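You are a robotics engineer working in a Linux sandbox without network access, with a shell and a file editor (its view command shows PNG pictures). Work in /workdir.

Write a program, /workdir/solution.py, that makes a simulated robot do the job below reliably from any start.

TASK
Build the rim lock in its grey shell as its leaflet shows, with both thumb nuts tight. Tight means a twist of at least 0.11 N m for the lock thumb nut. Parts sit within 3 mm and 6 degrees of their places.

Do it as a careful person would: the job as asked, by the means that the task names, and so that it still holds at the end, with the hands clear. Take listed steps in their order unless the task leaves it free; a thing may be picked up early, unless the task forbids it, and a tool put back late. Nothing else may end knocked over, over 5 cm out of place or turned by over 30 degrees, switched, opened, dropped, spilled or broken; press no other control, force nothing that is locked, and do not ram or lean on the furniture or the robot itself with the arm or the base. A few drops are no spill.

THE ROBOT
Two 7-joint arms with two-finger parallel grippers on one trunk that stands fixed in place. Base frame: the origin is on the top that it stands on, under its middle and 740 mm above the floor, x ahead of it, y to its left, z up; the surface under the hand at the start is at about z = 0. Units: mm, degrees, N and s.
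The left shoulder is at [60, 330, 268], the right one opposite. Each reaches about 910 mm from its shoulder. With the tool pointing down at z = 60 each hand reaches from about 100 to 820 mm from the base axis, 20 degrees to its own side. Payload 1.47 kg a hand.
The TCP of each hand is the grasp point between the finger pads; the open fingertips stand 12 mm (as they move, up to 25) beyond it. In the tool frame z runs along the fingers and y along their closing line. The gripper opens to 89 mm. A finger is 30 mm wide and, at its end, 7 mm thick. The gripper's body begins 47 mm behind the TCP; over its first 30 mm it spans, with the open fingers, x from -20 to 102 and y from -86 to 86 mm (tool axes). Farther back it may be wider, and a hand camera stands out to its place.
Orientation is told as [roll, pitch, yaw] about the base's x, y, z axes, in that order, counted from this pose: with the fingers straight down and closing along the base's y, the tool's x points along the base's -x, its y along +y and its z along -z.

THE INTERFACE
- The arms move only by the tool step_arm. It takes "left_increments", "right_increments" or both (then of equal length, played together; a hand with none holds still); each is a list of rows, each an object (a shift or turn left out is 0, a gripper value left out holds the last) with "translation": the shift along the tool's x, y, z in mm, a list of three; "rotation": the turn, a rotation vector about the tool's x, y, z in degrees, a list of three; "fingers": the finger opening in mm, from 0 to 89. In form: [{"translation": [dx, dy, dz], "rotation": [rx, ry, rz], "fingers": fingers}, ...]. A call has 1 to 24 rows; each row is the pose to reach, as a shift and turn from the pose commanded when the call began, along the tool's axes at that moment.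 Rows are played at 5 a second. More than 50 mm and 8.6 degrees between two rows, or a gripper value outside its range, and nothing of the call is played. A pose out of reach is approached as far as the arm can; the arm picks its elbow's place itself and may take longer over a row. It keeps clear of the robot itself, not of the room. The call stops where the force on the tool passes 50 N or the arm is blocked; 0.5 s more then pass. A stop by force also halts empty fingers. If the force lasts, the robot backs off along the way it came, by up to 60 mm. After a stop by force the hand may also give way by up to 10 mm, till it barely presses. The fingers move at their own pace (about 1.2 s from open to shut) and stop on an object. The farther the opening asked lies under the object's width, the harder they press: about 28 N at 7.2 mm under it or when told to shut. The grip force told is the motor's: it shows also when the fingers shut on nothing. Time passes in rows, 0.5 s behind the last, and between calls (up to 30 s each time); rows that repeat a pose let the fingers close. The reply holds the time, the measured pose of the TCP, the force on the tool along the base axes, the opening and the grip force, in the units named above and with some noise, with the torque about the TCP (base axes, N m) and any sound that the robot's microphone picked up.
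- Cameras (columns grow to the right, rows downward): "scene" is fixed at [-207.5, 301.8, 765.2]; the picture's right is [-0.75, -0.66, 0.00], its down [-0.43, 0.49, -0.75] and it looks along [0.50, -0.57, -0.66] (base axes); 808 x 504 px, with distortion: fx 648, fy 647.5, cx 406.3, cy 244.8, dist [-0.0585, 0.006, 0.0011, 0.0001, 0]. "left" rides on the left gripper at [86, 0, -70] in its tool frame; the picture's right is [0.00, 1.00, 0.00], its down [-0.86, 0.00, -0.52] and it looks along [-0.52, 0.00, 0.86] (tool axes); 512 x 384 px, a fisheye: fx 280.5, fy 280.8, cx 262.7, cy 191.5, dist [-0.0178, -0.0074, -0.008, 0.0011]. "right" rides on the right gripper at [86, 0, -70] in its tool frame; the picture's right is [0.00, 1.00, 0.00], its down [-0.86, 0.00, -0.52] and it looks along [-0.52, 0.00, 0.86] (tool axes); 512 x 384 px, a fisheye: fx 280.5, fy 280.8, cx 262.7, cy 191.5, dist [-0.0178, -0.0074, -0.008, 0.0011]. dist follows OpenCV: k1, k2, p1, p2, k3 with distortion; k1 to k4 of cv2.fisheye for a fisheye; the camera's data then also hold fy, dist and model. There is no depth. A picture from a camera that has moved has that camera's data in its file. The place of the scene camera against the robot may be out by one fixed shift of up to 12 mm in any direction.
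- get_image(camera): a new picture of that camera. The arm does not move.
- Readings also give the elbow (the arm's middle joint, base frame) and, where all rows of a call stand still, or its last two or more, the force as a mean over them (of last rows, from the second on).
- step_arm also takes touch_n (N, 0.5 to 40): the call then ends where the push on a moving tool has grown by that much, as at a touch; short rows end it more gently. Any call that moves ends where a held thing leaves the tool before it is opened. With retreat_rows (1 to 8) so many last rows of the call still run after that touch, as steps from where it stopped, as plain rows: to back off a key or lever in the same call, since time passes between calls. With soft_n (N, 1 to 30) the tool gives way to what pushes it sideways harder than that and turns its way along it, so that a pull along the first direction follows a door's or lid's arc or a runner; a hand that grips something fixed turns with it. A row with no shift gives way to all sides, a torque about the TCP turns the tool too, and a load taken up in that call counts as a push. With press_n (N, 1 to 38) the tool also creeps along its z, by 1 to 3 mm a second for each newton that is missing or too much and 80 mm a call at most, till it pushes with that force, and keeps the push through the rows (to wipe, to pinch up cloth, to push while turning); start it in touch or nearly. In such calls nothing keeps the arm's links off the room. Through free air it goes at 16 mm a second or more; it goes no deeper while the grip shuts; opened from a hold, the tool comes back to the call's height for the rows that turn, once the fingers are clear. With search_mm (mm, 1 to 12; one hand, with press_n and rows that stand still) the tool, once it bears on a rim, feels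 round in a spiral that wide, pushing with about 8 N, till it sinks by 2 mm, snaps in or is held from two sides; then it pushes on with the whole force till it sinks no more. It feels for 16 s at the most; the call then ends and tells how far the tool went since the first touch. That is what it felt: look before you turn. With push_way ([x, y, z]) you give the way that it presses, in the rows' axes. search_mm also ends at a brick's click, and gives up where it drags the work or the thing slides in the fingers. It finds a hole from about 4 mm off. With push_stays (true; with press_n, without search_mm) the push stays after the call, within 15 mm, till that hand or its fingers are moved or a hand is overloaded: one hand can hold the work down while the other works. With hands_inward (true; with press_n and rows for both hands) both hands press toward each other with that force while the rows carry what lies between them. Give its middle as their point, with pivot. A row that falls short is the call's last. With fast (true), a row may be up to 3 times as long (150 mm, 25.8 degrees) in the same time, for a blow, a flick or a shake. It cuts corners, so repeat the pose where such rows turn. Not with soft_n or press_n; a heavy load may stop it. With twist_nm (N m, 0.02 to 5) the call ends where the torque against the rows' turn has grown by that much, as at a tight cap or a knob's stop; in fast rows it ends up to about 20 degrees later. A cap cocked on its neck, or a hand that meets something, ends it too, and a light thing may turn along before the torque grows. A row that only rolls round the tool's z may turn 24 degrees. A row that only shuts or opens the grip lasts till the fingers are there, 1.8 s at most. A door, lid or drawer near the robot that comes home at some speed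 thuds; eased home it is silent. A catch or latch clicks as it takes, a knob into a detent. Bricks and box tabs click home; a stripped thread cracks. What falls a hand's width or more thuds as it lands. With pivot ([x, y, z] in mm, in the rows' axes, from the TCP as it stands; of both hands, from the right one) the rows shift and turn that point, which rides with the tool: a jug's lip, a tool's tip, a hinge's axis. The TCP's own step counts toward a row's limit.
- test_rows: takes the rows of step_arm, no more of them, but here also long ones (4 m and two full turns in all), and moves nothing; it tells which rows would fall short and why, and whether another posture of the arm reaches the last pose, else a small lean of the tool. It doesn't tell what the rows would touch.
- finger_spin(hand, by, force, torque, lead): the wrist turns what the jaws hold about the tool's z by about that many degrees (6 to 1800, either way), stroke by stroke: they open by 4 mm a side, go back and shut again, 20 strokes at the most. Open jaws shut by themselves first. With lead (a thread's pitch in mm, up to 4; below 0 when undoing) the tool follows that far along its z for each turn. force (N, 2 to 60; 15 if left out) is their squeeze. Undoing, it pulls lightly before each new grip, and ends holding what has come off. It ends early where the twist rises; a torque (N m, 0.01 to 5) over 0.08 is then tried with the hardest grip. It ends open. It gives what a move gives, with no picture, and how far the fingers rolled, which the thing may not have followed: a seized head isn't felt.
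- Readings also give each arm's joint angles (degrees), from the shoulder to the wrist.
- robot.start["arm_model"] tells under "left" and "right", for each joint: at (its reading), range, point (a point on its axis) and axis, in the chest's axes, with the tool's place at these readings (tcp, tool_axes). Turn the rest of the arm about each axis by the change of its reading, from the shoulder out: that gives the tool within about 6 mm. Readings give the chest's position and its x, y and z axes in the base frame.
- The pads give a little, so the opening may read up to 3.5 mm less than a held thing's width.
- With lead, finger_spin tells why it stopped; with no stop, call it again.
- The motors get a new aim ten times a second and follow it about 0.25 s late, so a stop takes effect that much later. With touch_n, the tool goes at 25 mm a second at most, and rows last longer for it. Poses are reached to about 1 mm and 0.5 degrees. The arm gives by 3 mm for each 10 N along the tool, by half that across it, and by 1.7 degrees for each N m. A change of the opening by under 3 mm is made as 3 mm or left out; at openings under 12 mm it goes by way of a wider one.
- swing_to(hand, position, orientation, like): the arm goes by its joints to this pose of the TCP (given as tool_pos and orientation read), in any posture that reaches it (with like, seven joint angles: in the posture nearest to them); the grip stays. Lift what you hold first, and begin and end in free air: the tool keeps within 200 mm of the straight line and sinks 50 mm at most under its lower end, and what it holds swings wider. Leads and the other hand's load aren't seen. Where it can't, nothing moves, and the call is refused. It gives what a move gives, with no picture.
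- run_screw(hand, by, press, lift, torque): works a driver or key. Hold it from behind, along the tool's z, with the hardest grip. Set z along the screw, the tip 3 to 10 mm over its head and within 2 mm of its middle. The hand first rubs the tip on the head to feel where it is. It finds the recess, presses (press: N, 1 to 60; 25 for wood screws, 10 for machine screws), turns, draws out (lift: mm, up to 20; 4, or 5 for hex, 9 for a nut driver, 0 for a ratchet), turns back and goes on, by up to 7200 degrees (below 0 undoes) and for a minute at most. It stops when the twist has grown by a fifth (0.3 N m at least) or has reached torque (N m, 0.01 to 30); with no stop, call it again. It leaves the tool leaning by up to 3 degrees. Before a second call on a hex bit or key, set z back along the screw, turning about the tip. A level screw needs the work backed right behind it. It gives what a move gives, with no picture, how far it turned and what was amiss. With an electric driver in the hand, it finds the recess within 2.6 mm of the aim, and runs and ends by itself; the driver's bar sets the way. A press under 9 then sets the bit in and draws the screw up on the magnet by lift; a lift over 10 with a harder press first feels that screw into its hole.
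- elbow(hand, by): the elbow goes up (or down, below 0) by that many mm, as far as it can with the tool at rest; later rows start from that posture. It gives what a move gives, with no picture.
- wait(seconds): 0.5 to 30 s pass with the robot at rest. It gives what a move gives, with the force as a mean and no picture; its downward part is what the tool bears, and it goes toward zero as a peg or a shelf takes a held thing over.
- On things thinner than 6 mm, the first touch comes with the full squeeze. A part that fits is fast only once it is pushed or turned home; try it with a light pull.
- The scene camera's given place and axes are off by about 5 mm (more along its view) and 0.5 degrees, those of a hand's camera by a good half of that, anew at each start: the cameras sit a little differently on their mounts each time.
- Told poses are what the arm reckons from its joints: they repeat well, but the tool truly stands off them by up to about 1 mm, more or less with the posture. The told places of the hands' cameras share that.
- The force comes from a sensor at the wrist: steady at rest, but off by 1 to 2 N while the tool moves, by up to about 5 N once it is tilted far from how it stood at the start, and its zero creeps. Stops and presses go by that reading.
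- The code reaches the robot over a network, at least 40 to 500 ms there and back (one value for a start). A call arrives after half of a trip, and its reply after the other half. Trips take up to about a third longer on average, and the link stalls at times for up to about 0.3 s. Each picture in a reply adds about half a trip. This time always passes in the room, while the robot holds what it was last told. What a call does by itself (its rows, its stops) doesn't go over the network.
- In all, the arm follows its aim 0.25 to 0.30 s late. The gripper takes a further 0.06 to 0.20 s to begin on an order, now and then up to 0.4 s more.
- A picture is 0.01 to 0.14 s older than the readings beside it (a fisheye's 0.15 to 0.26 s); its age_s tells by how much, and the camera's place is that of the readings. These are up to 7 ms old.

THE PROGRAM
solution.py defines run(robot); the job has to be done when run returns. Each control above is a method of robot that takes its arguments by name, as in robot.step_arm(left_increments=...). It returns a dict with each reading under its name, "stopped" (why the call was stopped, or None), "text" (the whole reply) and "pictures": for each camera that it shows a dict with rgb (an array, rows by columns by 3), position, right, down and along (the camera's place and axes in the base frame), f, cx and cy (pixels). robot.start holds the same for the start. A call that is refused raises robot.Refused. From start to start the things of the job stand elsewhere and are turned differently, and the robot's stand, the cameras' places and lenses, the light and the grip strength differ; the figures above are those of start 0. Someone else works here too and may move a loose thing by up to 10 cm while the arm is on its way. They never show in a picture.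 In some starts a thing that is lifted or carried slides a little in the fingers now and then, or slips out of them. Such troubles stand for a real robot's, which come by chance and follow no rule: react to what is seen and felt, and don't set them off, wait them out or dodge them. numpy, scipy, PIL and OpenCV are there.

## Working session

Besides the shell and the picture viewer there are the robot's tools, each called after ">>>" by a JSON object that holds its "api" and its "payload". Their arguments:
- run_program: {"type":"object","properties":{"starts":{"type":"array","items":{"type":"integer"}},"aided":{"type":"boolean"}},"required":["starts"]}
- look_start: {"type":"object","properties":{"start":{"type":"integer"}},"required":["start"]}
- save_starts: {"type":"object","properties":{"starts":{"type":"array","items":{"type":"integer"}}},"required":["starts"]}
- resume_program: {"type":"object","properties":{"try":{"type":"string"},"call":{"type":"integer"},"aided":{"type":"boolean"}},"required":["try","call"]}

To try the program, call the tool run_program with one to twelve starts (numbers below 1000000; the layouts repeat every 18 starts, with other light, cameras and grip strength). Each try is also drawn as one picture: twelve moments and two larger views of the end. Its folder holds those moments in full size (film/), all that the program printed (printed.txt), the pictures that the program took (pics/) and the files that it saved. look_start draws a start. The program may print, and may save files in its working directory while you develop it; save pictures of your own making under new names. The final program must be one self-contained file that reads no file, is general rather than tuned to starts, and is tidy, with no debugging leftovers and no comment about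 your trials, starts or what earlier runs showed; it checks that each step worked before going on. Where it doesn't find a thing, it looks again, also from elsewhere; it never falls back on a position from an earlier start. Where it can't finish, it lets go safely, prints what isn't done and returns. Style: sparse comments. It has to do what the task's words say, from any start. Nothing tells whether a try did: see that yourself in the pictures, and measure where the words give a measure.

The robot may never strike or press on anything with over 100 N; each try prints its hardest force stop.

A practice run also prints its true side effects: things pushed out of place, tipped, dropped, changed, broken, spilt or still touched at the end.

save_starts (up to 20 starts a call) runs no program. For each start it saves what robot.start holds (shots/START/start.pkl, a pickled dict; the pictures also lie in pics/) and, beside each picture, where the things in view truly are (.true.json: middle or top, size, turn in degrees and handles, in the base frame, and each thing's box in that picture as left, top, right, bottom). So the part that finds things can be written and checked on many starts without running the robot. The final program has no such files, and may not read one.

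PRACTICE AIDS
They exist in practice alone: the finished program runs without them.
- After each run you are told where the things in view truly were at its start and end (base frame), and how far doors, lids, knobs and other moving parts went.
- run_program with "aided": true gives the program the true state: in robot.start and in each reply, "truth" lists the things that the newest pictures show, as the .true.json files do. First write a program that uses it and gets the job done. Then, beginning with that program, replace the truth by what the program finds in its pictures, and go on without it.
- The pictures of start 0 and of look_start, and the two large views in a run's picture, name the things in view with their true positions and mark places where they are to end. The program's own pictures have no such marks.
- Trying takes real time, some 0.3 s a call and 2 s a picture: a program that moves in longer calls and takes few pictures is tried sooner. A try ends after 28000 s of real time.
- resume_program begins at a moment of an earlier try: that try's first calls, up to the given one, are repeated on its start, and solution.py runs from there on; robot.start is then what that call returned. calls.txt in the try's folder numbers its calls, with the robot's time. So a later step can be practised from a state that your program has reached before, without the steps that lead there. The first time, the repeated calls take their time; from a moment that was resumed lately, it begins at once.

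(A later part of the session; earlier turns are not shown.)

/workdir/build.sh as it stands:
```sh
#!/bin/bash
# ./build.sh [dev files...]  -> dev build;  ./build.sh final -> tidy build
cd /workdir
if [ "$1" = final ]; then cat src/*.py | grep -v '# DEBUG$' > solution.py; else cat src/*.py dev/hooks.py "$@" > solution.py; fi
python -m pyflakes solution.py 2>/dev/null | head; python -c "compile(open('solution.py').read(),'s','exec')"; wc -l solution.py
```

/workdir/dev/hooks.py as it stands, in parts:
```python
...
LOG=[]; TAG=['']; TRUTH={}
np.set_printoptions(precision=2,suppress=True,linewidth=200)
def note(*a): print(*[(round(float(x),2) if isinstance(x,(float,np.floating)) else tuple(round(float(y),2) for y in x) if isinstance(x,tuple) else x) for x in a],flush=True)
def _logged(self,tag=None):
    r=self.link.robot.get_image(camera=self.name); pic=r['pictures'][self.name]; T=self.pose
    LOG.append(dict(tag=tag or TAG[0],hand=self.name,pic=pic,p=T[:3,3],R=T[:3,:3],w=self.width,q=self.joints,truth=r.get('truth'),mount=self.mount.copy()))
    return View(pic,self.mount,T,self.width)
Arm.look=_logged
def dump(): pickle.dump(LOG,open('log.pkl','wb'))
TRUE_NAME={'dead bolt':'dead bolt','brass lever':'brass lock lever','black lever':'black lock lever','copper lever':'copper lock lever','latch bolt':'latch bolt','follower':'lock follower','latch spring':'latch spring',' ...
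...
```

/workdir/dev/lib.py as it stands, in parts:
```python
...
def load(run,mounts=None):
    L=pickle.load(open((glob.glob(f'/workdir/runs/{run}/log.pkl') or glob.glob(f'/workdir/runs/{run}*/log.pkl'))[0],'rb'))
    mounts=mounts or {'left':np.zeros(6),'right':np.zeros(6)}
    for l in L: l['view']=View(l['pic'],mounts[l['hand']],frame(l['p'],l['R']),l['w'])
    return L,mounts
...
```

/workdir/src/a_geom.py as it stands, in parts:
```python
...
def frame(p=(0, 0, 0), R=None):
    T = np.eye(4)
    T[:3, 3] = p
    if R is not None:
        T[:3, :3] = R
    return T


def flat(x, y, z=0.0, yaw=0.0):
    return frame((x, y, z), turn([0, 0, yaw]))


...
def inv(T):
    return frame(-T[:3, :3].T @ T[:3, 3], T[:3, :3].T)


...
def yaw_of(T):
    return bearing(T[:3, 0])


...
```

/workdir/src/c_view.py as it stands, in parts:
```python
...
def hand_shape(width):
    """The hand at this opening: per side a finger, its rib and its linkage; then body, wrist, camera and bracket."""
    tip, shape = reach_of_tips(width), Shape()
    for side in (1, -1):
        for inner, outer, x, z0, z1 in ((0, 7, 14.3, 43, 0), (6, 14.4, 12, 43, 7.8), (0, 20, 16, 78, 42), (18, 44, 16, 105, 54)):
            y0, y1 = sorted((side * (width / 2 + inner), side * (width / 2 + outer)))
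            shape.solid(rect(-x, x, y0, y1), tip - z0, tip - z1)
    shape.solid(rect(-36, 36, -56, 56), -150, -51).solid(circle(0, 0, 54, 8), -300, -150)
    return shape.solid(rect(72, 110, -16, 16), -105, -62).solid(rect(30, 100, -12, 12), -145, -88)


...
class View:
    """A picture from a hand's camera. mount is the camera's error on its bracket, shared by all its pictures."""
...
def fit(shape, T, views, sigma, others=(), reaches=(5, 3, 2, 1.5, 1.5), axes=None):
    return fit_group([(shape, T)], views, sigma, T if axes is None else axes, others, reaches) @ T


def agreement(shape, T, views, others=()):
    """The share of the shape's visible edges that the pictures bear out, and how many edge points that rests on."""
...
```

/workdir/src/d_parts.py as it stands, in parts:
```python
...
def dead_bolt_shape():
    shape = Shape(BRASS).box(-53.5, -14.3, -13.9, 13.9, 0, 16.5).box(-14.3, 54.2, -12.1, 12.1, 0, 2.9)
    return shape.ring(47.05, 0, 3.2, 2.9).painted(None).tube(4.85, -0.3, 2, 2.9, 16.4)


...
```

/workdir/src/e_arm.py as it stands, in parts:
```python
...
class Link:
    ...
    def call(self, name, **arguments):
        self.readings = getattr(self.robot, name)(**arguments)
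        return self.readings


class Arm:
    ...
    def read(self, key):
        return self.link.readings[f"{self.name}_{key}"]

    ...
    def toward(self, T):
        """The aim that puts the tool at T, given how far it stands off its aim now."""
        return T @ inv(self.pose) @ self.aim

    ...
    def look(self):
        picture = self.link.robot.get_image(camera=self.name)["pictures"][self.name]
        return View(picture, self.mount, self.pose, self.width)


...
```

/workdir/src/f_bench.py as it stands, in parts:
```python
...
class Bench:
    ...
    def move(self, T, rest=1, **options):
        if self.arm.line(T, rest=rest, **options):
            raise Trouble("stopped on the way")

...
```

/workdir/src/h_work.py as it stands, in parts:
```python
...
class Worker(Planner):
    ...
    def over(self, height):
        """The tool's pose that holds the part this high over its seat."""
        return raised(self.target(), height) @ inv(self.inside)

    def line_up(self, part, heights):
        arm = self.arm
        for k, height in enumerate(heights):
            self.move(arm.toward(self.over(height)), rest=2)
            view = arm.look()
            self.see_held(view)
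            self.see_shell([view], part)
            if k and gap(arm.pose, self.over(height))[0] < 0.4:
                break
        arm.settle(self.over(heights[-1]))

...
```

>>> {"api": "run_program", "payload": {"starts": [0,1,2], "aided": true}}

```text
start 0: the program ran to its end; ended at 181 s after 105 calls; force stops 0; side effects: none; picture: runs/015_start0/film.png
truly, at the start (base frame, mm): dead bolt middle [433.0, -25.0, 9.0], turned 108.0 degrees; brass lock lever middle [311.0, -31.0, 18.0], turned -94.0 degrees; black lock lever middle [267.0, -28.0, 18.0], turned -93.0 degrees; copper lock lever middle [215.0, -30.0, 18.0], turned -90.0 degrees; latch bolt middle [383.0, 102.0, 9.0], turned -177.0 degrees; lock follower middle [146.0, -34.0, 10.0], turned 1.0 degrees; latch spring middle [240.0, -199.0, 5.0], turned -176.0 degrees; lock cover middle [264.0, -562.0, 15.0], turned 2.0 degrees; door knob middle [178.0, -286.0, 38.0], turned -8.0 degrees; lock thumb nut middle [235.0, -358.0, 7.0], turned -152.0 degrees; lock thumb nut middle [242.0, -303.0, 7.0], turned -34.0 degrees; rim lock leaflet middle [616.0, -192.0, 133.0], turned -90.0 degrees; brass cover plate middle [390.0, 315.0, 20.0], turned -90.0 degrees
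truly, at the end (base frame, mm): dead bolt middle [433.0, -25.0, 9.0], turned 108.0 degrees; brass lock lever middle [311.0, -31.0, 18.0], turned -94.0 degrees; black lock lever middle [267.0, -28.0, 18.0], turned -93.0 degrees; copper lock lever middle [215.0, -30.0, 18.0], turned -90.0 degrees; latch bolt middle [383.0, 102.0, 9.0], turned -177.0 degrees; lock follower middle [146.0, -34.0, 10.0], turned 1.0 degrees; latch spring middle [240.0, -199.0, 5.0], turned -176.0 degrees; lock cover middle [264.0, -562.0, 15.0], turned 2.0 degrees; door knob middle [178.0, -286.0, 38.0], turned -8.0 degrees; lock thumb nut middle [235.0, -358.0, 7.0], turned -152.0 degrees; lock thumb nut middle [242.0, -303.0, 7.0], turned -34.0 degrees; rim lock leaflet middle [616.0, -192.0, 133.0], turned -90.0 degrees; brass cover plate middle [390.0, 315.0, 20.0], turned -90.0 degrees; yellow dimmer knob middle [225.0, 286.0, 17.0], turned -90.0 degrees; black dimmer knob middle [225.0, 390.0, 17.0], turned -90.0 degrees; blue dimmer knob middle [225.0, 338.0, 17.0], turned -90.0 degrees
oat64(0.2429421867415315)), (np.float64(0.2995883429026646), np.float64(332.2422619553105), np.float64(-27.265096630410394), np.float64(0.01701908410885415))]
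the dead bolt is out of reach; trying again
  recognise [(np.float64(1.3221662657461382), np.float64(433.7350850456856), np.float64(-25.116808357055195), np.float64(-0.2674699923281288)), (np.float64(0.28945497220508476), np.float64(332.260623652523), np.float64(-27.209406839122323), np.float64(-0.08944194254602626))]
the dead bolt is out of reach; trying again
  recognise [(np.float64(1.5886647488439225), np.float64(432.79962563333294), np.float64(-25.338731270411323), np.float64(-0.23243928609455464)), (np.float64(0.28248843615319336), np.float64(331.89884588724726), np.float64(-28.501145986202175), np.float64(0.15689798688544537))]
the dead bolt is out of reach; trying again
  recognise [(np.float64(1.255968497569641), np.float64(432.88790664768834), np.float64(-25.003590233383925), np.float64(0.27173604766213566)), (np.float64(0.28009015541514476), np.float64(332.57071114109146), np.float64(-27.454508357841128), np.float64(-0.05603064271070961))]
the dead bolt is out of reach; trying again
  recognise [(np.float64(1.5830351876689805), np.float64(432.61817444725153), np.float64(-25.535979067904318), np.float64(-0.4215090535031875)), (np.float64(0.29132378948140863), np.float64(331.71271109495814), np.float64(-27.975029028685658), np.float64(0.00386927223625827))]
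the dead bolt is out of reach; trying again
  recognise [(np.float64(1.3231109558884055), np.float64(433.6352975185329), np.float64(-25.065896268759236), np.float64(0.016590080467017362)), (np.float64(0.2934096739359191), np.float64(332.2812036950708), np.float64(-27.712297744489835), np.float64(-0.034320234673445194))]
the dead bolt is out of reach; trying again
  recognise [(np.float64(1.5873072841999096), np.float64(432.65738699527117), np.float64(-25.224646472088295), np.float64(-0.7698209707031398)), (np.float64(0.377290204849528), np.float64(331.61814639916093), np.float64(-26.94201391615675), np.float64(0.018297865054980943))]
the dead bolt is out of reach; trying again
  recognise [(np.float64(1.3151703481108328), np.float64(433.84620606836967), np.float64(-24.972154063252788), np.float64(-0.19755987760568683)), (np.float64(0.29679356586410527), np.float64(332.30384696943497), np.float64(-25.400862014324524), np.float64(0.21384392217627016))]
the dead bolt is out of reach; trying again
Not done: the dead bolt is not in its place.

start 1: the program ran to its end; ended at 194 s after 105 calls; force stops 0; side effects: none; picture: runs/015_start1/film.png
truly, at the start (base frame, mm): dead bolt middle [376.0, 106.0, 9.0], turned 60.0 degrees; brass lock lever middle [325.0, -30.0, 18.0], turned -90.0 degrees; black lock lever middle [269.0, -21.0, 18.0], turned -92.0 degrees; copper lock lever middle [214.0, -24.0, 18.0], turned -81.0 degrees; latch bolt middle [417.0, -108.0, 9.0], turned -167.0 degrees; lock follower middle [149.0, -65.0, 10.0], turned 146.0 degrees; latch spring middle [216.0, -216.0, 5.0], turned -97.0 degrees; lock cover middle [377.0, -500.0, 20.0], turned -79.0 degrees; door knob middle [197.0, -139.0, 38.0], turned -85.0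 degrees; lock thumb nut middle [119.0, -217.0, 7.0], turned -146.0 degrees; lock thumb nut middle [458.0, -293.0, 7.0], turned -113.0 degrees; rim lock leaflet middle [609.0, -335.0, 133.0], turned -86.0 degrees; brass cover plate middle [390.0, 315.0, 20.0], turned -90.0 degrees
truly, at the end (base frame, mm): dead bolt middle [376.0, 106.0, 9.0], turned 60.0 degrees; brass lock lever middle [325.0, -30.0, 18.0], turned -90.0 degrees; black lock lever middle [269.0, -21.0, 18.0], turned -92.0 degrees; copper lock lever middle [214.0, -24.0, 18.0], turned -81.0 degrees; latch bolt middle [417.0, -108.0, 9.0], turned -167.0 degrees; lock follower middle [149.0, -65.0, 10.0], turned 146.0 degrees; latch spring middle [216.0, -216.0, 5.0], turned -97.0 degrees; lock cover middle [377.0, -500.0, 20.0], turned -79.0 degrees; door knob middle [197.0, -139.0, 38.0], turned -85.0 degrees; lock thumb nut middle [119.0, -217.0, 7.0], turned -146.0 degrees; lock thumb nut middle [458.0, -293.0, 7.0], turned -113.0 degrees; brass cover plate middle [390.0, 315.0, 20.0], turned -90.0 degrees; yellow dimmer knob middle [225.0, 286.0, 17.0], turned -90.0 degrees; blue dimmer knob middle [225.0, 338.0, 17.0], turned -90.0 degrees; black dimmer knob middle [225.0, 390.0, 17.0], turned -90.0 degrees
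97065146978), np.float64(0.34799424448252725)), (np.float64(0.3186928177976226), np.float64(330.9852303571543), np.float64(-21.39048858088088), np.float64(0.1929112041876392))]
the dead bolt is out of reach; trying again
  recognise [(np.float64(1.6735381613976115), np.float64(375.96138163346876), np.float64(104.17910181854957), np.float64(-0.22453290271549603)), (np.float64(0.3044728977480183), np.float64(331.50839860528043), np.float64(-21.62860216226781), np.float64(0.11822294997335944))]
the dead bolt is out of reach; trying again
  recognise [(np.float64(1.6719359796276767), np.float64(376.03102867328255), np.float64(104.30072739040507), np.float64(0.374074769190258)), (np.float64(0.31636766144594153), np.float64(330.4947305626035), np.float64(-23.22861261508424), np.float64(-0.2310346690678618))]
the dead bolt is out of reach; trying again
  recognise [(np.float64(1.6951715092313226), np.float64(376.13038303649637), np.float64(104.13606435144482), np.float64(0.08554614441062613)), (np.float64(0.31824974133583883), np.float64(330.16886389890306), np.float64(-21.658732190481622), np.float64(0.20857451515760894))]
the dead bolt is out of reach; trying again
  recognise [(np.float64(1.6884847735749378), np.float64(376.03358079121244), np.float64(104.28027174515626), np.float64(0.09202497896792895)), (np.float64(0.30919695456677315), np.float64(329.65254466464097), np.float64(-25.875345044492157), np.float64(-0.20244986394921893))]
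the dead bolt is out of reach; trying again
  recognise [(np.float64(1.6920862668585672), np.float64(375.85761105285474), np.float64(104.0328347035837), np.float64(0.49299191646251245)), (np.float64(0.34015828369286144), np.float64(329.8874417155458), np.float64(-23.18909164309514), np.float64(-0.4382229762349575))]
the dead bolt is out of reach; trying again
  recognise [(np.float64(1.6855110358381484), np.float64(375.9475074710776), np.float64(104.14727284567462), np.float64(0.09273776118439261)), (np.float64(0.3163413430289217), np.float64(331.49859723434656), np.float64(-21.31428884714407), np.float64(0.31852437404105277))]
the dead bolt is out of reach; trying again
  recognise [(np.float64(1.6994165132240058), np.float64(375.91710182252797), np.float64(104.24915007486199), np.float64(0.23397419885328502)), (np.float64(0.3150727386881912), np.float64(330.2544907537891), np.float64(-23.389217688239782), np.float64(-0.265817466236714))]
the dead bolt is out of reach; trying again
Not done: the dead bolt is not in its place.

start 2: the program ran to its end; ended at 192 s after 105 calls; force stops 0; side effects: none; picture: runs/015_start2/film.png
truly, at the start (base frame, mm): dead bolt middle [463.0, -216.0, 9.0], turned 107.0 degrees; brass lock lever middle [322.0, -33.0, 18.0], turned -88.0 degrees; black lock lever middle [266.0, -28.0, 18.0], turned -90.0 degrees; copper lock lever middle [215.0, -30.0, 18.0], turned -90.0 degrees; latch bolt middle [211.0, 122.0, 9.0], turned 147.0 degrees; lock follower middle [252.0, -354.0, 10.0], turned -141.0 degrees; latch spring middle [218.0, -297.0, 5.0], turned 170.0 degrees; lock cover middle [247.0, -556.0, 16.0], turned -5.0 degrees; door knob middle [460.0, -396.0, 38.0], turned 126.0 degrees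; lock thumb nut middle [397.0, -615.0, 7.0], turned -155.0 degrees; lock thumb nut middle [138.0, -232.0, 7.0], turned 47.0 degrees; rim lock leaflet middle [626.0, -241.0, 133.0], turned -90.0 degrees
truly, at the end (base frame, mm): dead bolt middle [463.0, -216.0, 9.0], turned 107.0 degrees; brass lock lever middle [322.0, -33.0, 18.0], turned -88.0 degrees; black lock lever middle [266.0, -28.0, 18.0], turned -90.0 degrees; copper lock lever middle [215.0, -30.0, 18.0], turned -90.0 degrees; latch bolt middle [211.0, 122.0, 9.0], turned 147.0 degrees; lock follower middle [252.0, -354.0, 10.0], turned -141.0 degrees; latch spring middle [218.0, -297.0, 5.0], turned 170.0 degrees; lock cover middle [247.0, -556.0, 16.0], turned -5.0 degrees; door knob middle [460.0, -396.0, 38.0], turned 126.0 degrees; lock thumb nut middle [397.0, -615.0, 7.0], turned -155.0 degrees; lock thumb nut middle [138.0, -232.0, 7.0], turned 47.0 degrees; rim lock leaflet middle [626.0, -241.0, 133.0], turned -90.0 degrees; black dimmer knob middle [225.0, 390.0, 17.0], turned -90.0 degrees
4), np.float64(-0.002722486056140191)), (np.float64(0.39745057481816826), np.float64(513.1737267270613), np.float64(-245.83009015948394), np.float64(0.025883103455025556))]
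the dead bolt is out of reach; trying again
  recognise [(np.float64(1.6316385594839535), np.float64(462.6657499759107), np.float64(-217.4864959626849), np.float64(0.17577214635088073)), (np.float64(0.4314753751883096), np.float64(410.3644900331155), np.float64(-189.84864130415383), np.float64(0.1285988449633567))]
the dead bolt is out of reach; trying again
  recognise [(np.float64(1.6218773250281178), np.float64(462.71799866994303), np.float64(-217.10020716042433), np.float64(0.14861790114627021)), (np.float64(0.6301404156782298), np.float64(410.48608748712905), np.float64(-203.3896318206938), np.float64(-0.16150545541807163))]
the dead bolt is out of reach; trying again
  recognise [(np.float64(1.6389722709018917), np.float64(462.49573556593504), np.float64(-217.2102192519139), np.float64(0.32664898833129663)), (np.float64(0.40910414077850255), np.float64(513.2435726980713), np.float64(-245.0842114674209), np.float64(0.11725677015862468))]
the dead bolt is out of reach; trying again
  recognise [(np.float64(1.609103237013711), np.float64(462.665715755482), np.float64(-217.3416914304988), np.float64(0.1309287995718469)), (np.float64(0.43741098939322853), np.float64(410.03895460454436), np.float64(-188.91139981020123), np.float64(0.13613897117778656))]
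the dead bolt is out of reach; trying again
  recognise [(np.float64(1.6081216009652213), np.float64(462.63926463521057), np.float64(-217.38622348179848), np.float64(0.12200019408627977)), (np.float64(0.44961676986203963), np.float64(410.3839837240834), np.float64(-190.26175435600481), np.float64(0.1002308396108926))]
the dead bolt is out of reach; trying again
  recognise [(np.float64(1.6377329216069227), np.float64(462.7158139491797), np.float64(-217.45067656686712), np.float64(0.12921860231719864)), (np.float64(0.42272934610953616), np.float64(512.8162821544463), np.float64(-244.8285229039549), np.float64(-0.02135693496285676))]
the dead bolt is out of reach; trying again
  recognise [(np.float64(1.5723041134888942), np.float64(462.34564036100704), np.float64(-217.36748478114816), np.float64(0.06714158180234983)), (np.float64(0.41788558620198785), np.float64(373.05646048886246), np.float64(-163.44186360392212), np.float64(-0.002748742659918744))]
the dead bolt is out of reach; trying again
Not done: the dead bolt is not in its place.
```

```bash
cd /workdir; python - <<'E'
p='/workdir/src/c_view.py'; s=open(p).read()
s=s.replace('''    for side in (1, -1):
        for inner, outer, x, z0, z1 in ((0, 7, 14.3, 43, 0), (6, 14.4, 12, 43, 7.8), (0, 20, 16, 78, 42), (18, 44, 16, 105, 54)):
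''','''    for inner, outer, x, z0, z1 in ((0, 7, 14.3, 43, 0), (6, 14.4, 12, 43, 7.8), (0, 20, 16, 78, 42), (18, 44, 16, 105, 54)):
        for side in (1, -1):
''').replace("per side a finger, its rib and its linkage; then body","fingers, their ribs and their linkages; then body")
open(p,'w').write(s)
p='/workdir/dev/hooks.py'; s=open(p).read()
a=s.index('def note'); b=s.index('def _logged')
s=s[:a]+'''def _fmt(x):
    if isinstance(x,(float,np.floating)): return f'{x:.2f}'
    if isinstance(x,(tuple,list,np.ndarray)): return '('+' '.join(_fmt(y) for y in x)+')'
    return str(x)
def note(*a):
    with open('notes.txt','a') as f: f.write(' '.join(_fmt(x) for x in a)+'\\n')
_print=print
def print(*a): note('!!',*a); _print(*a)
'''+s[b:]
s=s.replace("truth=r.get('truth'),","truth=r.get('truth'),after=(r.get('right_tool_pos'),r.get('right_orientation')),")
open(p,'w').write(s)
E
cd dev; python - <<'E'
from lib import *
L,m=load('015_start0'); m['right'][:]=L[-1]['mount']; S=dead_bolt_shape()
print(m['right'])
for l in L[20:28]:
    v=l['view']; T=fit(S,flat(433,-25,0,107.7),[v],(3,3,0,0,0,3)); print(l['p'],l['q'].round(1),T[:2,3],round(yaw_of(T),2),round(agreement(S,T,[v])[0],2),l['pic']['age_s'],(inv(v.hand)@frame(l['pic']['position']))[:3,3])
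E
sed -n '50,62p' ../runs/015_start0/calls.txt
```

```text
[-0.59  1.35  1.22 -0.43 -0.29 -0.11]
[442.9 -37.1  92.2] [ 35.8  13.4   1.7 124.5  -0.7  42.2 -91. ] [433.59 -24.84] 107.77 0.75 0.19 [ 86.97   0.66 -70.15]
[424.9 -13.8  91.8] [ 42.3  13.6  -1.3 124.2   0.3  42.3  91.4] [432.87 -25.58] 107.73 0.71 0.195 [ 85.31  -0.71 -70.05]
[424.5 -14.   92.6] [ 41.9  13.5  -1.  124.2   0.2  42.5  91.5] [432.57 -27.02] 107.68 0.7 0.207 [ 85.38  -0.66 -70.05]
[442.1 -35.5  92.5] [ 34.8  13.3   2.8 124.6  -0.7  42.  -91.1] [433.63 -24.91] 107.68 0.76 0.212 [ 87.23   0.71 -69.89]
[442.4 -35.7  91.5] [ 34.1  13.5   3.5 124.5  -0.9  42.  -90.9] [432.8  -25.27] 107.81 0.71 0.194 [ 87.23   0.59 -70.3 ]
[424.7 -14.1  92. ] [ 41.   13.5  -0.1 124.3   0.   42.3  91.7] [432.85 -25.51] 107.79 0.7 0.189 [ 85.49  -0.59 -70.1 ]
[423.4 -14.1  91.9] [ 40.8  13.4   0.3 124.5  -0.1  42.3  91.8] [432.49 -26.35] 107.77 0.71 0.208 [ 85.35  -0.58 -69.9 ]
[441.8 -35.7  92.6] [ 35.7  13.2   1.9 124.6  -0.5  42.  -91.1] [433.73 -24.87] 107.68 0.75 0.193 [ 87.24   0.55 -69.95]
50 96.2 s swing_to
51 96.3 s get_image
52 101.5 s swing_to
53 101.6 s get_image
54 104.1 s step_arm
55 105.6 s step_arm
56 106.4 s step_arm
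57 107.5 s swing_to
58 107.5 s get_image
59 112.0 s swing_to
60 112.1 s get_image
61 114.8 s step_arm
62 116.4 s step_arm
```

```bash
cd /workdir; python - <<'E'
p='/workdir/src/e_arm.py'; s=open(p).read()
s=s.replace('''        picture = self.link.robot.get_image(camera=self.name)["pictures"][self.name]
        return View(picture, self.mount, self.pose, self.width)''','''        self.link.call("wait", seconds=0.5)
        reply = self.link.robot.get_image(camera=self.name)
        log_view(self, reply)  # DEBUG
        return View(reply["pictures"][self.name], self.mount, self.pose, self.width)''')
open(p,'w').write(s)
p='/workdir/dev/hooks.py'; s=open(p).read()
a=s.index('def _logged'); b=s.index('def dump')
s=s[:a]+'''def log_view(self,r):
    T=self.pose
    LOG.append(dict(tag=TAG[0],hand=self.name,pic=r['pictures'][self.name],p=T[:3,3],R=T[:3,:3],w=self.width,q=self.joints,truth=r.get('truth'),mount=self.mount.copy(),t=self.link.readings['time_s']))
'''+s[b:]
open(p,'w').write(s)
p='/workdir/src/h_work.py'; s=open(p).read()
s=s.replace("self.move(arm.toward(self.over(height)), rest=2)","self.move(arm.toward(self.over(height)), rest=0)")
open(p,'w').write(s)
E
./build.sh
```

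```text
1538 solution.py
```

>>> {"api": "run_program", "payload": {"starts": [0,1,2], "aided": true}}

```text
start 0: the program ran to its end; ended at 684 s after 457 calls; force stops 2, the hardest at 58 N; side effects: none; picture: runs/016_start0/film.png
truly, at the start (base frame, mm): dead bolt middle [433.0, -25.0, 9.0], turned 108.0 degrees; brass lock lever middle [311.0, -31.0, 18.0], turned -94.0 degrees; black lock lever middle [267.0, -28.0, 18.0], turned -93.0 degrees; copper lock lever middle [215.0, -30.0, 18.0], turned -90.0 degrees; latch bolt middle [383.0, 102.0, 9.0], turned -177.0 degrees; lock follower middle [146.0, -34.0, 10.0], turned 1.0 degrees; latch spring middle [240.0, -199.0, 5.0], turned -176.0 degrees; lock cover middle [264.0, -562.0, 15.0], turned 2.0 degrees; door knob middle [178.0, -286.0, 38.0], turned -8.0 degrees; lock thumb nut middle [235.0, -358.0, 7.0], turned -152.0 degrees; lock thumb nut middle [242.0, -303.0, 7.0], turned -34.0 degrees; rim lock leaflet middle [616.0, -192.0, 133.0], turned -90.0 degrees; brass cover plate middle [390.0, 315.0, 20.0], turned -90.0 degrees
truly, at the end (base frame, mm): dead bolt middle [322.0, -219.0, 31.0], turned -90.0 degrees; brass lock lever middle [321.0, -243.0, 27.0], turned -88.0 degrees; black lock lever middle [322.0, -243.0, 30.0], turned -91.0 degrees; copper lock lever middle [137.0, 77.0, 2.0], turned -100.0 degrees; latch bolt middle [383.0, 102.0, 9.0], turned -177.0 degrees; lock follower middle [146.0, -34.0, 10.0], turned 1.0 degrees; latch spring middle [240.0, -199.0, 5.0], turned -176.0 degrees; lock cover middle [264.0, -562.0, 15.0], turned 2.0 degrees; door knob middle [178.0, -286.0, 38.0], turned -8.0 degrees; lock thumb nut middle [235.0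, -358.0, 7.0], turned -152.0 degrees; lock thumb nut middle [242.0, -303.0, 7.0], turned -34.0 degrees; yellow dimmer knob middle [225.0, 286.0, 17.0], turned -90.0 degrees; blue dimmer knob middle [225.0, 338.0, 17.0], turned -90.0 degrees; black dimmer knob middle [225.0, 390.0, 17.0], turned -90.0 degrees; brass cover plate middle [390.0, 315.0, 20.0], turned -90.0 degrees
stopped on the way; trying again
stopped on the way; trying again
stopped on the way; trying again
stopped on the way; trying again
stopped on the way; trying again
stopped on the way; trying again
stopped on the way; trying again
stopped on the way; trying again
Not done: the copper lever is not in its place.

start 1: the program ran to its end; ended at 294 s after 196 calls; force stops 0; side effects: rl bolt is still touched; picture: runs/016_start1/film.png
truly, at the start (base frame, mm): dead bolt middle [376.0, 106.0, 9.0], turned 60.0 degrees; brass lock lever middle [325.0, -30.0, 18.0], turned -90.0 degrees; black lock lever middle [269.0, -21.0, 18.0], turned -92.0 degrees; copper lock lever middle [214.0, -24.0, 18.0], turned -81.0 degrees; latch bolt middle [417.0, -108.0, 9.0], turned -167.0 degrees; lock follower middle [149.0, -65.0, 10.0], turned 146.0 degrees; latch spring middle [216.0, -216.0, 5.0], turned -97.0 degrees; lock cover middle [377.0, -500.0, 20.0], turned -79.0 degrees; door knob middle [197.0, -139.0, 38.0], turned -85.0 degrees; lock thumb nut middle [119.0, -217.0, 7.0], turned -146.0 degrees; lock thumb nut middle [458.0, -293.0, 7.0], turned -113.0 degrees; rim lock leaflet middle [609.0, -335.0, 133.0], turned -86.0 degrees; brass cover plate middle [390.0, 315.0, 20.0], turned -90.0 degrees
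truly, at the end (base frame, mm): dead bolt middle [336.0, -258.0, 74.0], turned -91.0 degrees; brass lock lever middle [325.0, -30.0, 18.0], turned -90.0 degrees; black lock lever middle [269.0, -21.0, 18.0], turned -92.0 degrees; copper lock lever middle [214.0, -24.0, 18.0], turned -81.0 degrees; latch bolt middle [417.0, -108.0, 9.0], turned -167.0 degrees; lock follower middle [149.0, -65.0, 10.0], turned 146.0 degrees; latch spring middle [216.0, -216.0, 5.0], turned -97.0 degrees; lock cover middle [377.0, -500.0, 20.0], turned -79.0 degrees; door knob middle [197.0, -139.0, 38.0], turned -85.0 degrees; lock thumb nut middle [119.0, -217.0, 7.0], turned -146.0 degrees; lock thumb nut middle [458.0, -293.0, 7.0], turned -113.0 degrees; rim lock leaflet middle [609.0, -335.0, 133.0], turned -86.0 degrees; black dimmer knob middle [225.0, 390.0, 17.0], turned -90.0 degrees
the dead bolt does not go in; trying again
stopped on the way; trying again
Not done: stopped on the way.

start 2: the program ran to its end; ended at 711 s after 445 calls; force stops 0; side effects: none; picture: runs/016_start2/film.png
truly, at the start (base frame, mm): dead bolt middle [463.0, -216.0, 9.0], turned 107.0 degrees; brass lock lever middle [322.0, -33.0, 18.0], turned -88.0 degrees; black lock lever middle [266.0, -28.0, 18.0], turned -90.0 degrees; copper lock lever middle [215.0, -30.0, 18.0], turned -90.0 degrees; latch bolt middle [211.0, 122.0, 9.0], turned 147.0 degrees; lock follower middle [252.0, -354.0, 10.0], turned -141.0 degrees; latch spring middle [218.0, -297.0, 5.0], turned 170.0 degrees; lock cover middle [247.0, -556.0, 16.0], turned -5.0 degrees; door knob middle [460.0, -396.0, 38.0], turned 126.0 degrees; lock thumb nut middle [397.0, -615.0, 7.0],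 turned -155.0 degrees; lock thumb nut middle [138.0, -232.0, 7.0], turned 47.0 degrees; rim lock leaflet middle [626.0, -241.0, 133.0], turned -90.0 degrees
truly, at the end (base frame, mm): dead bolt middle [322.0, -219.0, 31.0], turned -90.0 degrees; brass lock lever middle [322.0, -242.0, 27.0], turned -91.0 degrees; black lock lever middle [426.0, -66.0, 2.0], turned -140.0 degrees; copper lock lever middle [215.0, -30.0, 18.0], turned -90.0 degrees; latch bolt middle [211.0, 122.0, 9.0], turned 147.0 degrees; lock follower middle [252.0, -354.0, 10.0], turned -141.0 degrees; latch spring middle [218.0, -297.0, 5.0], turned 170.0 degrees; lock cover middle [247.0, -556.0, 16.0], turned -5.0 degrees; door knob middle [460.0, -396.0, 38.0], turned 126.0 degrees; lock thumb nut middle [397.0, -615.0, 7.0], turned -155.0 degrees; lock thumb nut middle [138.0, -232.0, 7.0], turned 47.0 degrees; rim lock leaflet middle [626.0, -241.0, 133.0], turned -90.0 degrees; brass cover plate middle [390.0, 315.0, 20.0], turned -90.0 degrees; yellow dimmer knob middle [225.0, 286.0, 17.0], turned -90.0 degrees; black dimmer knob middle [225.0, 390.0, 17.0], turned -90.0 degrees
the dead bolt is not between the fingers; trying again
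Not done: the black lever is not in its place.
```

```bash
cd /workdir/runs; sed -n '/== black/,$p' 016_start0/notes.txt | cut -c1-190 | head -50; echo ------; cut -c1-190 016_start1/notes.txt | head -50; echo -----; grep -v "in hand\|shell (" 016_start2/notes.txt | cut -c1-190 | head -45
```

```text
== black lever 225.60 36
  recognise ((1.24 266.69 -27.96 16.04) (0.84 261.57 -27.64 0.11))
  plan (90 0) cost 0.95 opening 34.30 seat True
  pick 1.22 [#38 true [267.0, -28.0, 18.0] yaw -93.0 tilt 0 | est [266.7 -28.   17.5] -92.6]
  floor True 0.23
  width 23.90
    in hand (1.56 0.82 -0.01 -0.08 -1.56 -0.04) (0.53 102) [#39 d [-0.9 -1.6 -0.7] dyaw -0 tilt 0/1.7]
    shell (351.00 -249.60) -90.00 (0.69 550)
    in hand (-0.91 0.11 0.03 -0.03 1.36 -0.09) (0.56 102) [#40 d [-0.4 -0.3 -0.1] dyaw 0 tilt 2/1.4]
    shell (350.82 -249.59) -90.08 (0.72 495)
    in hand (0.09 -0.03 0.02 0.03 0.22 0.15) (0.57 102) [#41 d [-1.1 -0.1 -0. ] dyaw 0 tilt 1/0.6]
    shell (350.86 -249.82) -90.08 (0.69 487)
  down 6.10 (0.06 0.17) (0.00 -0.40 0.30)
    shell (349.74 -249.56) -90.06 (0.54 1359)
  check (0.89 0.46 -0.94 -0.13 0.59 0.44) 0.68 (0.47 57) [#43 true [322.0, -243.0, 30.0] yaw -91.0 tilt 0 | est [ 322.2 -243.3   28.7] -89.6]
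== copper lever 281.10 44
  recognise ((1.54 214.74 -30.69 16.25) (0.82 207.30 -30.92 0.17))
  plan (90 0) cost 0.93 opening 34.30 seat True
  pick 1.72 [#46 true [215.0, -30.0, 18.0] yaw -90.0 tilt 0 | est [214.7 -30.7  17.8] -90.0]
  floor True 0.27
  width 23.90
    in hand (0.67 0.11 -0.02 -0.02 -0.47 0.09) (0.82 105) [#47 d [-1.  -0.4 -0.3] dyaw -0 tilt 0/0.6]
    shell (350.83 -249.13) -89.56 (0.51 303)
    in hand (0.12 -0.02 -0.01 -0.02 -0.09 -0.09) (0.79 105) [#48 d [-0.4 -0.  -0.4] dyaw -0 tilt 1/0.1]
    shell (351.05 -248.21) -90.13 (0.11 407)
    in hand (0.03 -0.00 -0.02 0.02 0.04 0.04) (0.79 105) [#49 d [-1.1 -0.3 -0.3] dyaw -0 tilt 1/0.1]
    shell (351.18 -247.04) -90.28 (0.13 235)
  down 25.52 (0.54 -1.71) (0.50 -0.10 0.30)
  down 25.42 (0.57 -1.67) (0.30 -0.10 0.20)
    in hand (-0.59 0.08 -0.02 0.13 -1.45 0.16) (0.63 105) [#50 d [-0.9  0.3  1.3] dyaw -0 tilt 6/1.9]
    shell (351.18 -247.04) -90.28 (0.00 0)
    in hand (-0.03 0.03 -0.01 0.17 -0.21 -0.12) (0.65 104) [#51 d [-1.3  0.3  0.7] dyaw 1 tilt 6/1.5]
    shell (351.18 -247.04) -90.28 (0.00 0)
!! stopped on the way; trying again
    in hand (-0.06 -0.01 -0.01 0.19 -0.59 -0.10) (0.71 105) [#52 d [-1.   0.6  1.5] dyaw -0 tilt 6/1.5]
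  put down (138.00 76.00) 0.84
  recognise ((1.59 137.39 77.43 0.11) (0.62 131.09 80.17 16.26))
  plan (90 0) cost 0.84 opening 34.30 seat True
  pick 1.76 [#55 true [138.0, 77.0, 2.0] yaw -100.0 tilt 0 | est [137.4  77.4   1.6] -100.0]
  floor True 0.04
  width 23.90
!! stopped on the way; trying again
    in hand (0.22 1.16 0.03 -0.12 -0.02 -0.19) (0.81 105) [#56 d [-0.2  0.3 -0.6] dyaw 0 tilt 0/0.2]
  put down (138.00 76.00) -0.08
  recognise ((1.59 137.84 77.35 0.04) (0.62 130.90 78.90 16.28))
  plan (90 0) cost 0.84 opening 34.30 seat True
  pick 1.77 [#59 true [138.0, 77.0, 2.0] yaw -100.0 tilt 0 | est [137.8  77.3   1.5] -100.1]
  floor True 0.57
  width 23.90
!! stopped on the way; trying again
------
floor -1.14 (0.11 -0.02 -6.64 -0.20 0.03 0.10)
calibrated 11 (0.12 -0.53 -5.66 -0.21 0.03 0.11) (349.27 -250.66 21.64) -89.88 (0.81 8850)
spotted () missing
== dead bolt 96.50 20
  recognise ((1.67 375.90 103.96 -0.26) (0.34 385.50 53.52 -0.16))
  plan (0 0) cost 1.58 opening 49.20 seat True
  pick 1.68 [#22 true [376.0, 106.0, 9.0] yaw 60.0 tilt 0 | est [376.1 104.3   8. ] 59.8]
  width 38.90
    in hand (-0.16 0.40 -0.03 -0.14 -2.14 -0.48) (0.76 192) [#23 d [0.5 1.  0.7] dyaw -1 tilt 0/2.4]
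    shell (349.17 -251.12) -89.85 (0.80 623)
    in hand (-0.05 0.09 0.01 0.10 -0.07 0.04) (0.78 192) [#24 d [1.1 0.8 1. ] dyaw -1 tilt 2/0.2]
    shell (349.52 -251.09) -89.90 (0.78 621)
    in hand (-0.00 0.03 0.00 0.02 -0.10 0.00) (0.77 192) [#25 d [0.8 0.9 0.3] dyaw -0 tilt 2/0.1]
    shell (349.27 -250.75) -89.90 (0.77 618)
  down 19.25 (1.05 -0.63) (0.20 -0.20 -1.00)
  down 19.15 (0.35 0.08) (-0.40 -0.30 -2.00)
    in hand (-0.05 -0.02 -0.01 0.03 0.33 -0.11) (0.73 193) [#26 d [0.5 1.1 0.3] dyaw -1 tilt 2/0.4]
    shell (349.57 -250.74) -89.89 (0.84 623)
    in hand (-0.02 0.04 0.01 0.04 0.14 0.09) (0.78 193) [#27 d [0.8 1.3 0.1] dyaw -1 tilt 2/0.2]
    shell (349.42 -250.94) -89.91 (0.74 619)
  down 19.35 (1.59 0.04) (-0.70 -0.30 -0.10)
  down 19.55 (1.20 -0.05) (0.10 -0.10 -1.90)
    in hand (-0.06 0.01 -0.00 -0.01 0.41 -0.13) (0.73 192) [#28 d [1.  1.2 0.8] dyaw -1 tilt 2/0.5]
    shell (349.35 -250.95) -89.90 (0.81 626)
    in hand (-0.03 -0.00 0.02 0.00 0.10 0.12) (0.77 192) [#29 d [1.  0.7 0.4] dyaw -0 tilt 2/0.0]
    shell (349.45 -250.86) -89.84 (0.75 613)
    in hand (-0.01 0.01 0.02 0.03 0.04 0.03) (0.77 192) [#30 d [0.9 1.  1. ] dyaw -0 tilt 2/0.1]
    shell (349.25 -251.15) -89.84 (0.76 613)
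  down 19.60 (0.70 -0.37) (0.40 -0.20 -1.70)
  down 19.50 (0.20 -0.37) (-0.80 -0.20 -2.10)
!! the dead bolt does not go in; trying again
    in hand (-0.06 0.03 0.03 0.03 0.06 -0.06) (0.79 192) [#31 d [1.  0.9 0.5] dyaw -0 tilt 1/0.3]
  put down (246.27 -643.78) 0.31
  recognise ((1.67 246.78 -643.57 -0.25) (0.29 335.02 -534.71 -0.01))
  plan (0 0) cost 0.13 opening 49.20 seat True
  pick 1.72 [#34 true [247.0, -644.0, 9.0] yaw -141.0 tilt 0 | est [ 246.5 -643.8    8. ] -140.6]
  width 38.90
    in hand (-0.38 0.66 -0.00 -0.21 -2.15 -0.22) (0.77 188) [#35 d [0.6 1.7 0.6] dyaw -0 tilt 0/2.3]
    shell (349.40 -251.21) -89.84 (0.80 624)
    in hand (-0.04 0.16 0.03 0.03 -0.50 -0.03) (0.82 188) [#36 d [0.6 1.8 1.1] dyaw -0 tilt 2/0.7]
    shell (349.51 -251.09) -89.85 (0.75 617)
    in hand (-0.05 0.04 0.02 0.03 -0.19 -0.06) (0.82 188) [#37 d [1.6 0.8 0.9] dyaw -1 tilt 2/0.5]
    shell (349.37 -250.80) -89.81 (0.78 616)
  down 19.23 (0.73 -0.32) (0.20 -0.10 -1.70)
  down 18.93 (1.22 -0.22) (0.00 -0.20 -1.70)
    in hand (0.02 -0.00 0.03 0.07 0.38 -0.01) (0.75 188) [#38 d [0.6 1.4 1.2] dyaw -1 tilt 2/0.1]
    shell (349.54 -251.20) -89.95 (0.77 623)
    in hand (-0.07 0.06 0.03 0.04 -0.27 0.03) (0.82 188) [#39 d [0.8 1.7 0.5] dyaw -0 tilt 2/0.3]
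    shell (349.65 -250.34) -89.81 (0.59 392)
    in hand (-0.05 0.02 0.03 0.02 -0.14 -0.05) (0.81 188) [#40 d [1.3 2.  0.7] dyaw -0 tilt 3/0.1]
-----
floor -0.56 (1.03 -0.78 -8.98 -0.33 -0.13 -0.06)
calibrated 11 (1.03 -1.03 -8.50 -0.33 -0.12 -0.06) (349.36 -250.53 21.64) -89.89 (0.81 8874)
spotted () missing
== dead bolt 93.20 20
  recognise ((1.60 462.68 -217.21 0.24) (0.42 512.76 -244.73 0.10))
  plan (195 0) cost 11.14 opening 58.09 seat True
  pick 1.72 [#22 true [463.0, -216.0, 9.0] yaw 107.0 tilt 0 | est [ 462.6 -216.9    8.5] 107.1]
  width 44.40
!! the dead bolt is not between the fingers; trying again
  recognise ((1.63 462.62 -218.00 0.15) (0.53 410.09 -204.80 0.10))
  plan (90 0) cost 16.09 opening 37.80 seat False
  pick 1.70 [#25 true [463.0, -217.0, 9.0] yaw 108.0 tilt 0 | est [ 462.5 -217.7    8.4] 108.1]
  floor True -0.31
  width 27.90
  put down (444.35 40.00) -0.19
  recognise ((1.70 444.90 40.06 0.02) (0.33 332.15 -20.58 0.27))
  plan (0 0) cost 2.83 opening 49.20 seat True
  pick 1.71 [#29 true [445.0, 41.0, 9.0] yaw 180.0 tilt 0 | est [444.5  40.1   8.3] -180.0]
  width 38.70
  down 20.16 (0.53 -1.00) (-0.20 -0.20 -1.30)
  down 19.96 (0.43 -0.99) (-0.40 -0.30 -1.30)
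  down 19.57 (0.73 -0.38) (0.10 -0.10 -0.60)
  down 19.57 (0.63 -0.28) (-0.50 -0.40 -1.50)
  down 1.31 (-0.52 0.27) (0.50 -0.40 -1.30)
  down 0.91 (0.07 -0.43) (-0.20 -0.20 -1.20)
  check (-0.38 0.19 1.06 0.07 0.15 0.03) 1.53 (0.70 562) [#40 true [322.0, -219.0, 31.0] yaw -90.0 tilt 0 | est [ 321.6 -219.5   30.9] -89.9]
== brass lever 294.80 41
  recognise ((1.71 322.22 -34.13 16.21) (0.71 323.00 -36.20 0.07))
  plan (90 0) cost 1.14 opening 34.30 seat True
  pick 1.82 [#43 true [322.0, -33.0, 18.0] yaw -88.0 tilt 0 | est [322.2 -34.1  17.7] -87.6]
  floor True -0.26
  width 24.00
  down 14.13 (-0.27 0.42) (-0.30 -0.90 0.20)
  down 9.53 (-0.34 0.30) (-0.60 -0.60 0.90)
  check (0.00 0.00 0.00 0.00 0.00 0.00) 0.77 (0.00 0) [#48 true [322.0, -242.0, 27.0] yaw -91.0 tilt 0 | est [ 323.  -243.9   25.3] -88.0]
== black lever 356.60 49
  recognise ((1.33 265.98 -28.57 15.59) (0.68 263.66 -27.77 0.02))
  plan (90 0) cost 15.19 opening 34.30 seat False
  pick 1.14 [#51 true [266.0, -28.0, 18.0] yaw -90.0 tilt 0 | est [266.  -28.6  17.1] -89.5]
  floor True 0.38
  width 24.00
  put down (426.00 -68.00) 0.49
  recognise ((1.22 426.95 -67.42 -0.22) (0.58 430.45 -73.71 16.01))
  plan (90 0) cost 15.00 opening 34.30 seat False
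  pick 1.54 [#55 true [427.0, -66.0, 2.0] yaw -140.0 tilt 0 | est [426.9 -67.4   1.3] -140.2]
```

```bash
cd /workdir && wc -l src/*.py dev/hooks.py dev/lib.py && cat build.sh && ls runs
```

```text
   96 src/a_geom.py
  130 src/b_shape.py
  215 src/c_view.py
  135 src/d_colour.py
   88 src/d_parts.py
   79 src/d_table.py
  145 src/e_arm.py
  123 src/f_bench.py
  181 src/g_find.py
  313 src/h_work.py
   33 dev/hooks.py
   66 dev/lib.py
 1604 total
#!/bin/bash
# ./build.sh [dev files...]  -> dev build;  ./build.sh final -> tidy build
cd /workdir
if [ "$1" = final ]; then cat src/*.py | grep -v '# DEBUG$' > solution.py; else cat src/*.py dev/hooks.py "$@" > solution.py; fi
python -m pyflakes solution.py 2>/dev/null | head; python -c "compile(open('solution.py').read(),'s','exec')"; wc -l solution.py
002_start1
003_start0
004_start0
005_start0
007_start2
008_start2
009_start0
010_start0
010_start1
010_start2
010_start3
010_start4
010_start5
010_start6
010_start7
010_start8
011_start10
011_start11
011_start12
011_start13
011_start14
011_start15
011_start16
011_start17
011_start9
012_start0
013_start0
014_start0
015_start0
015_start1
015_start2
016_start0
016_start1
016_start2
```

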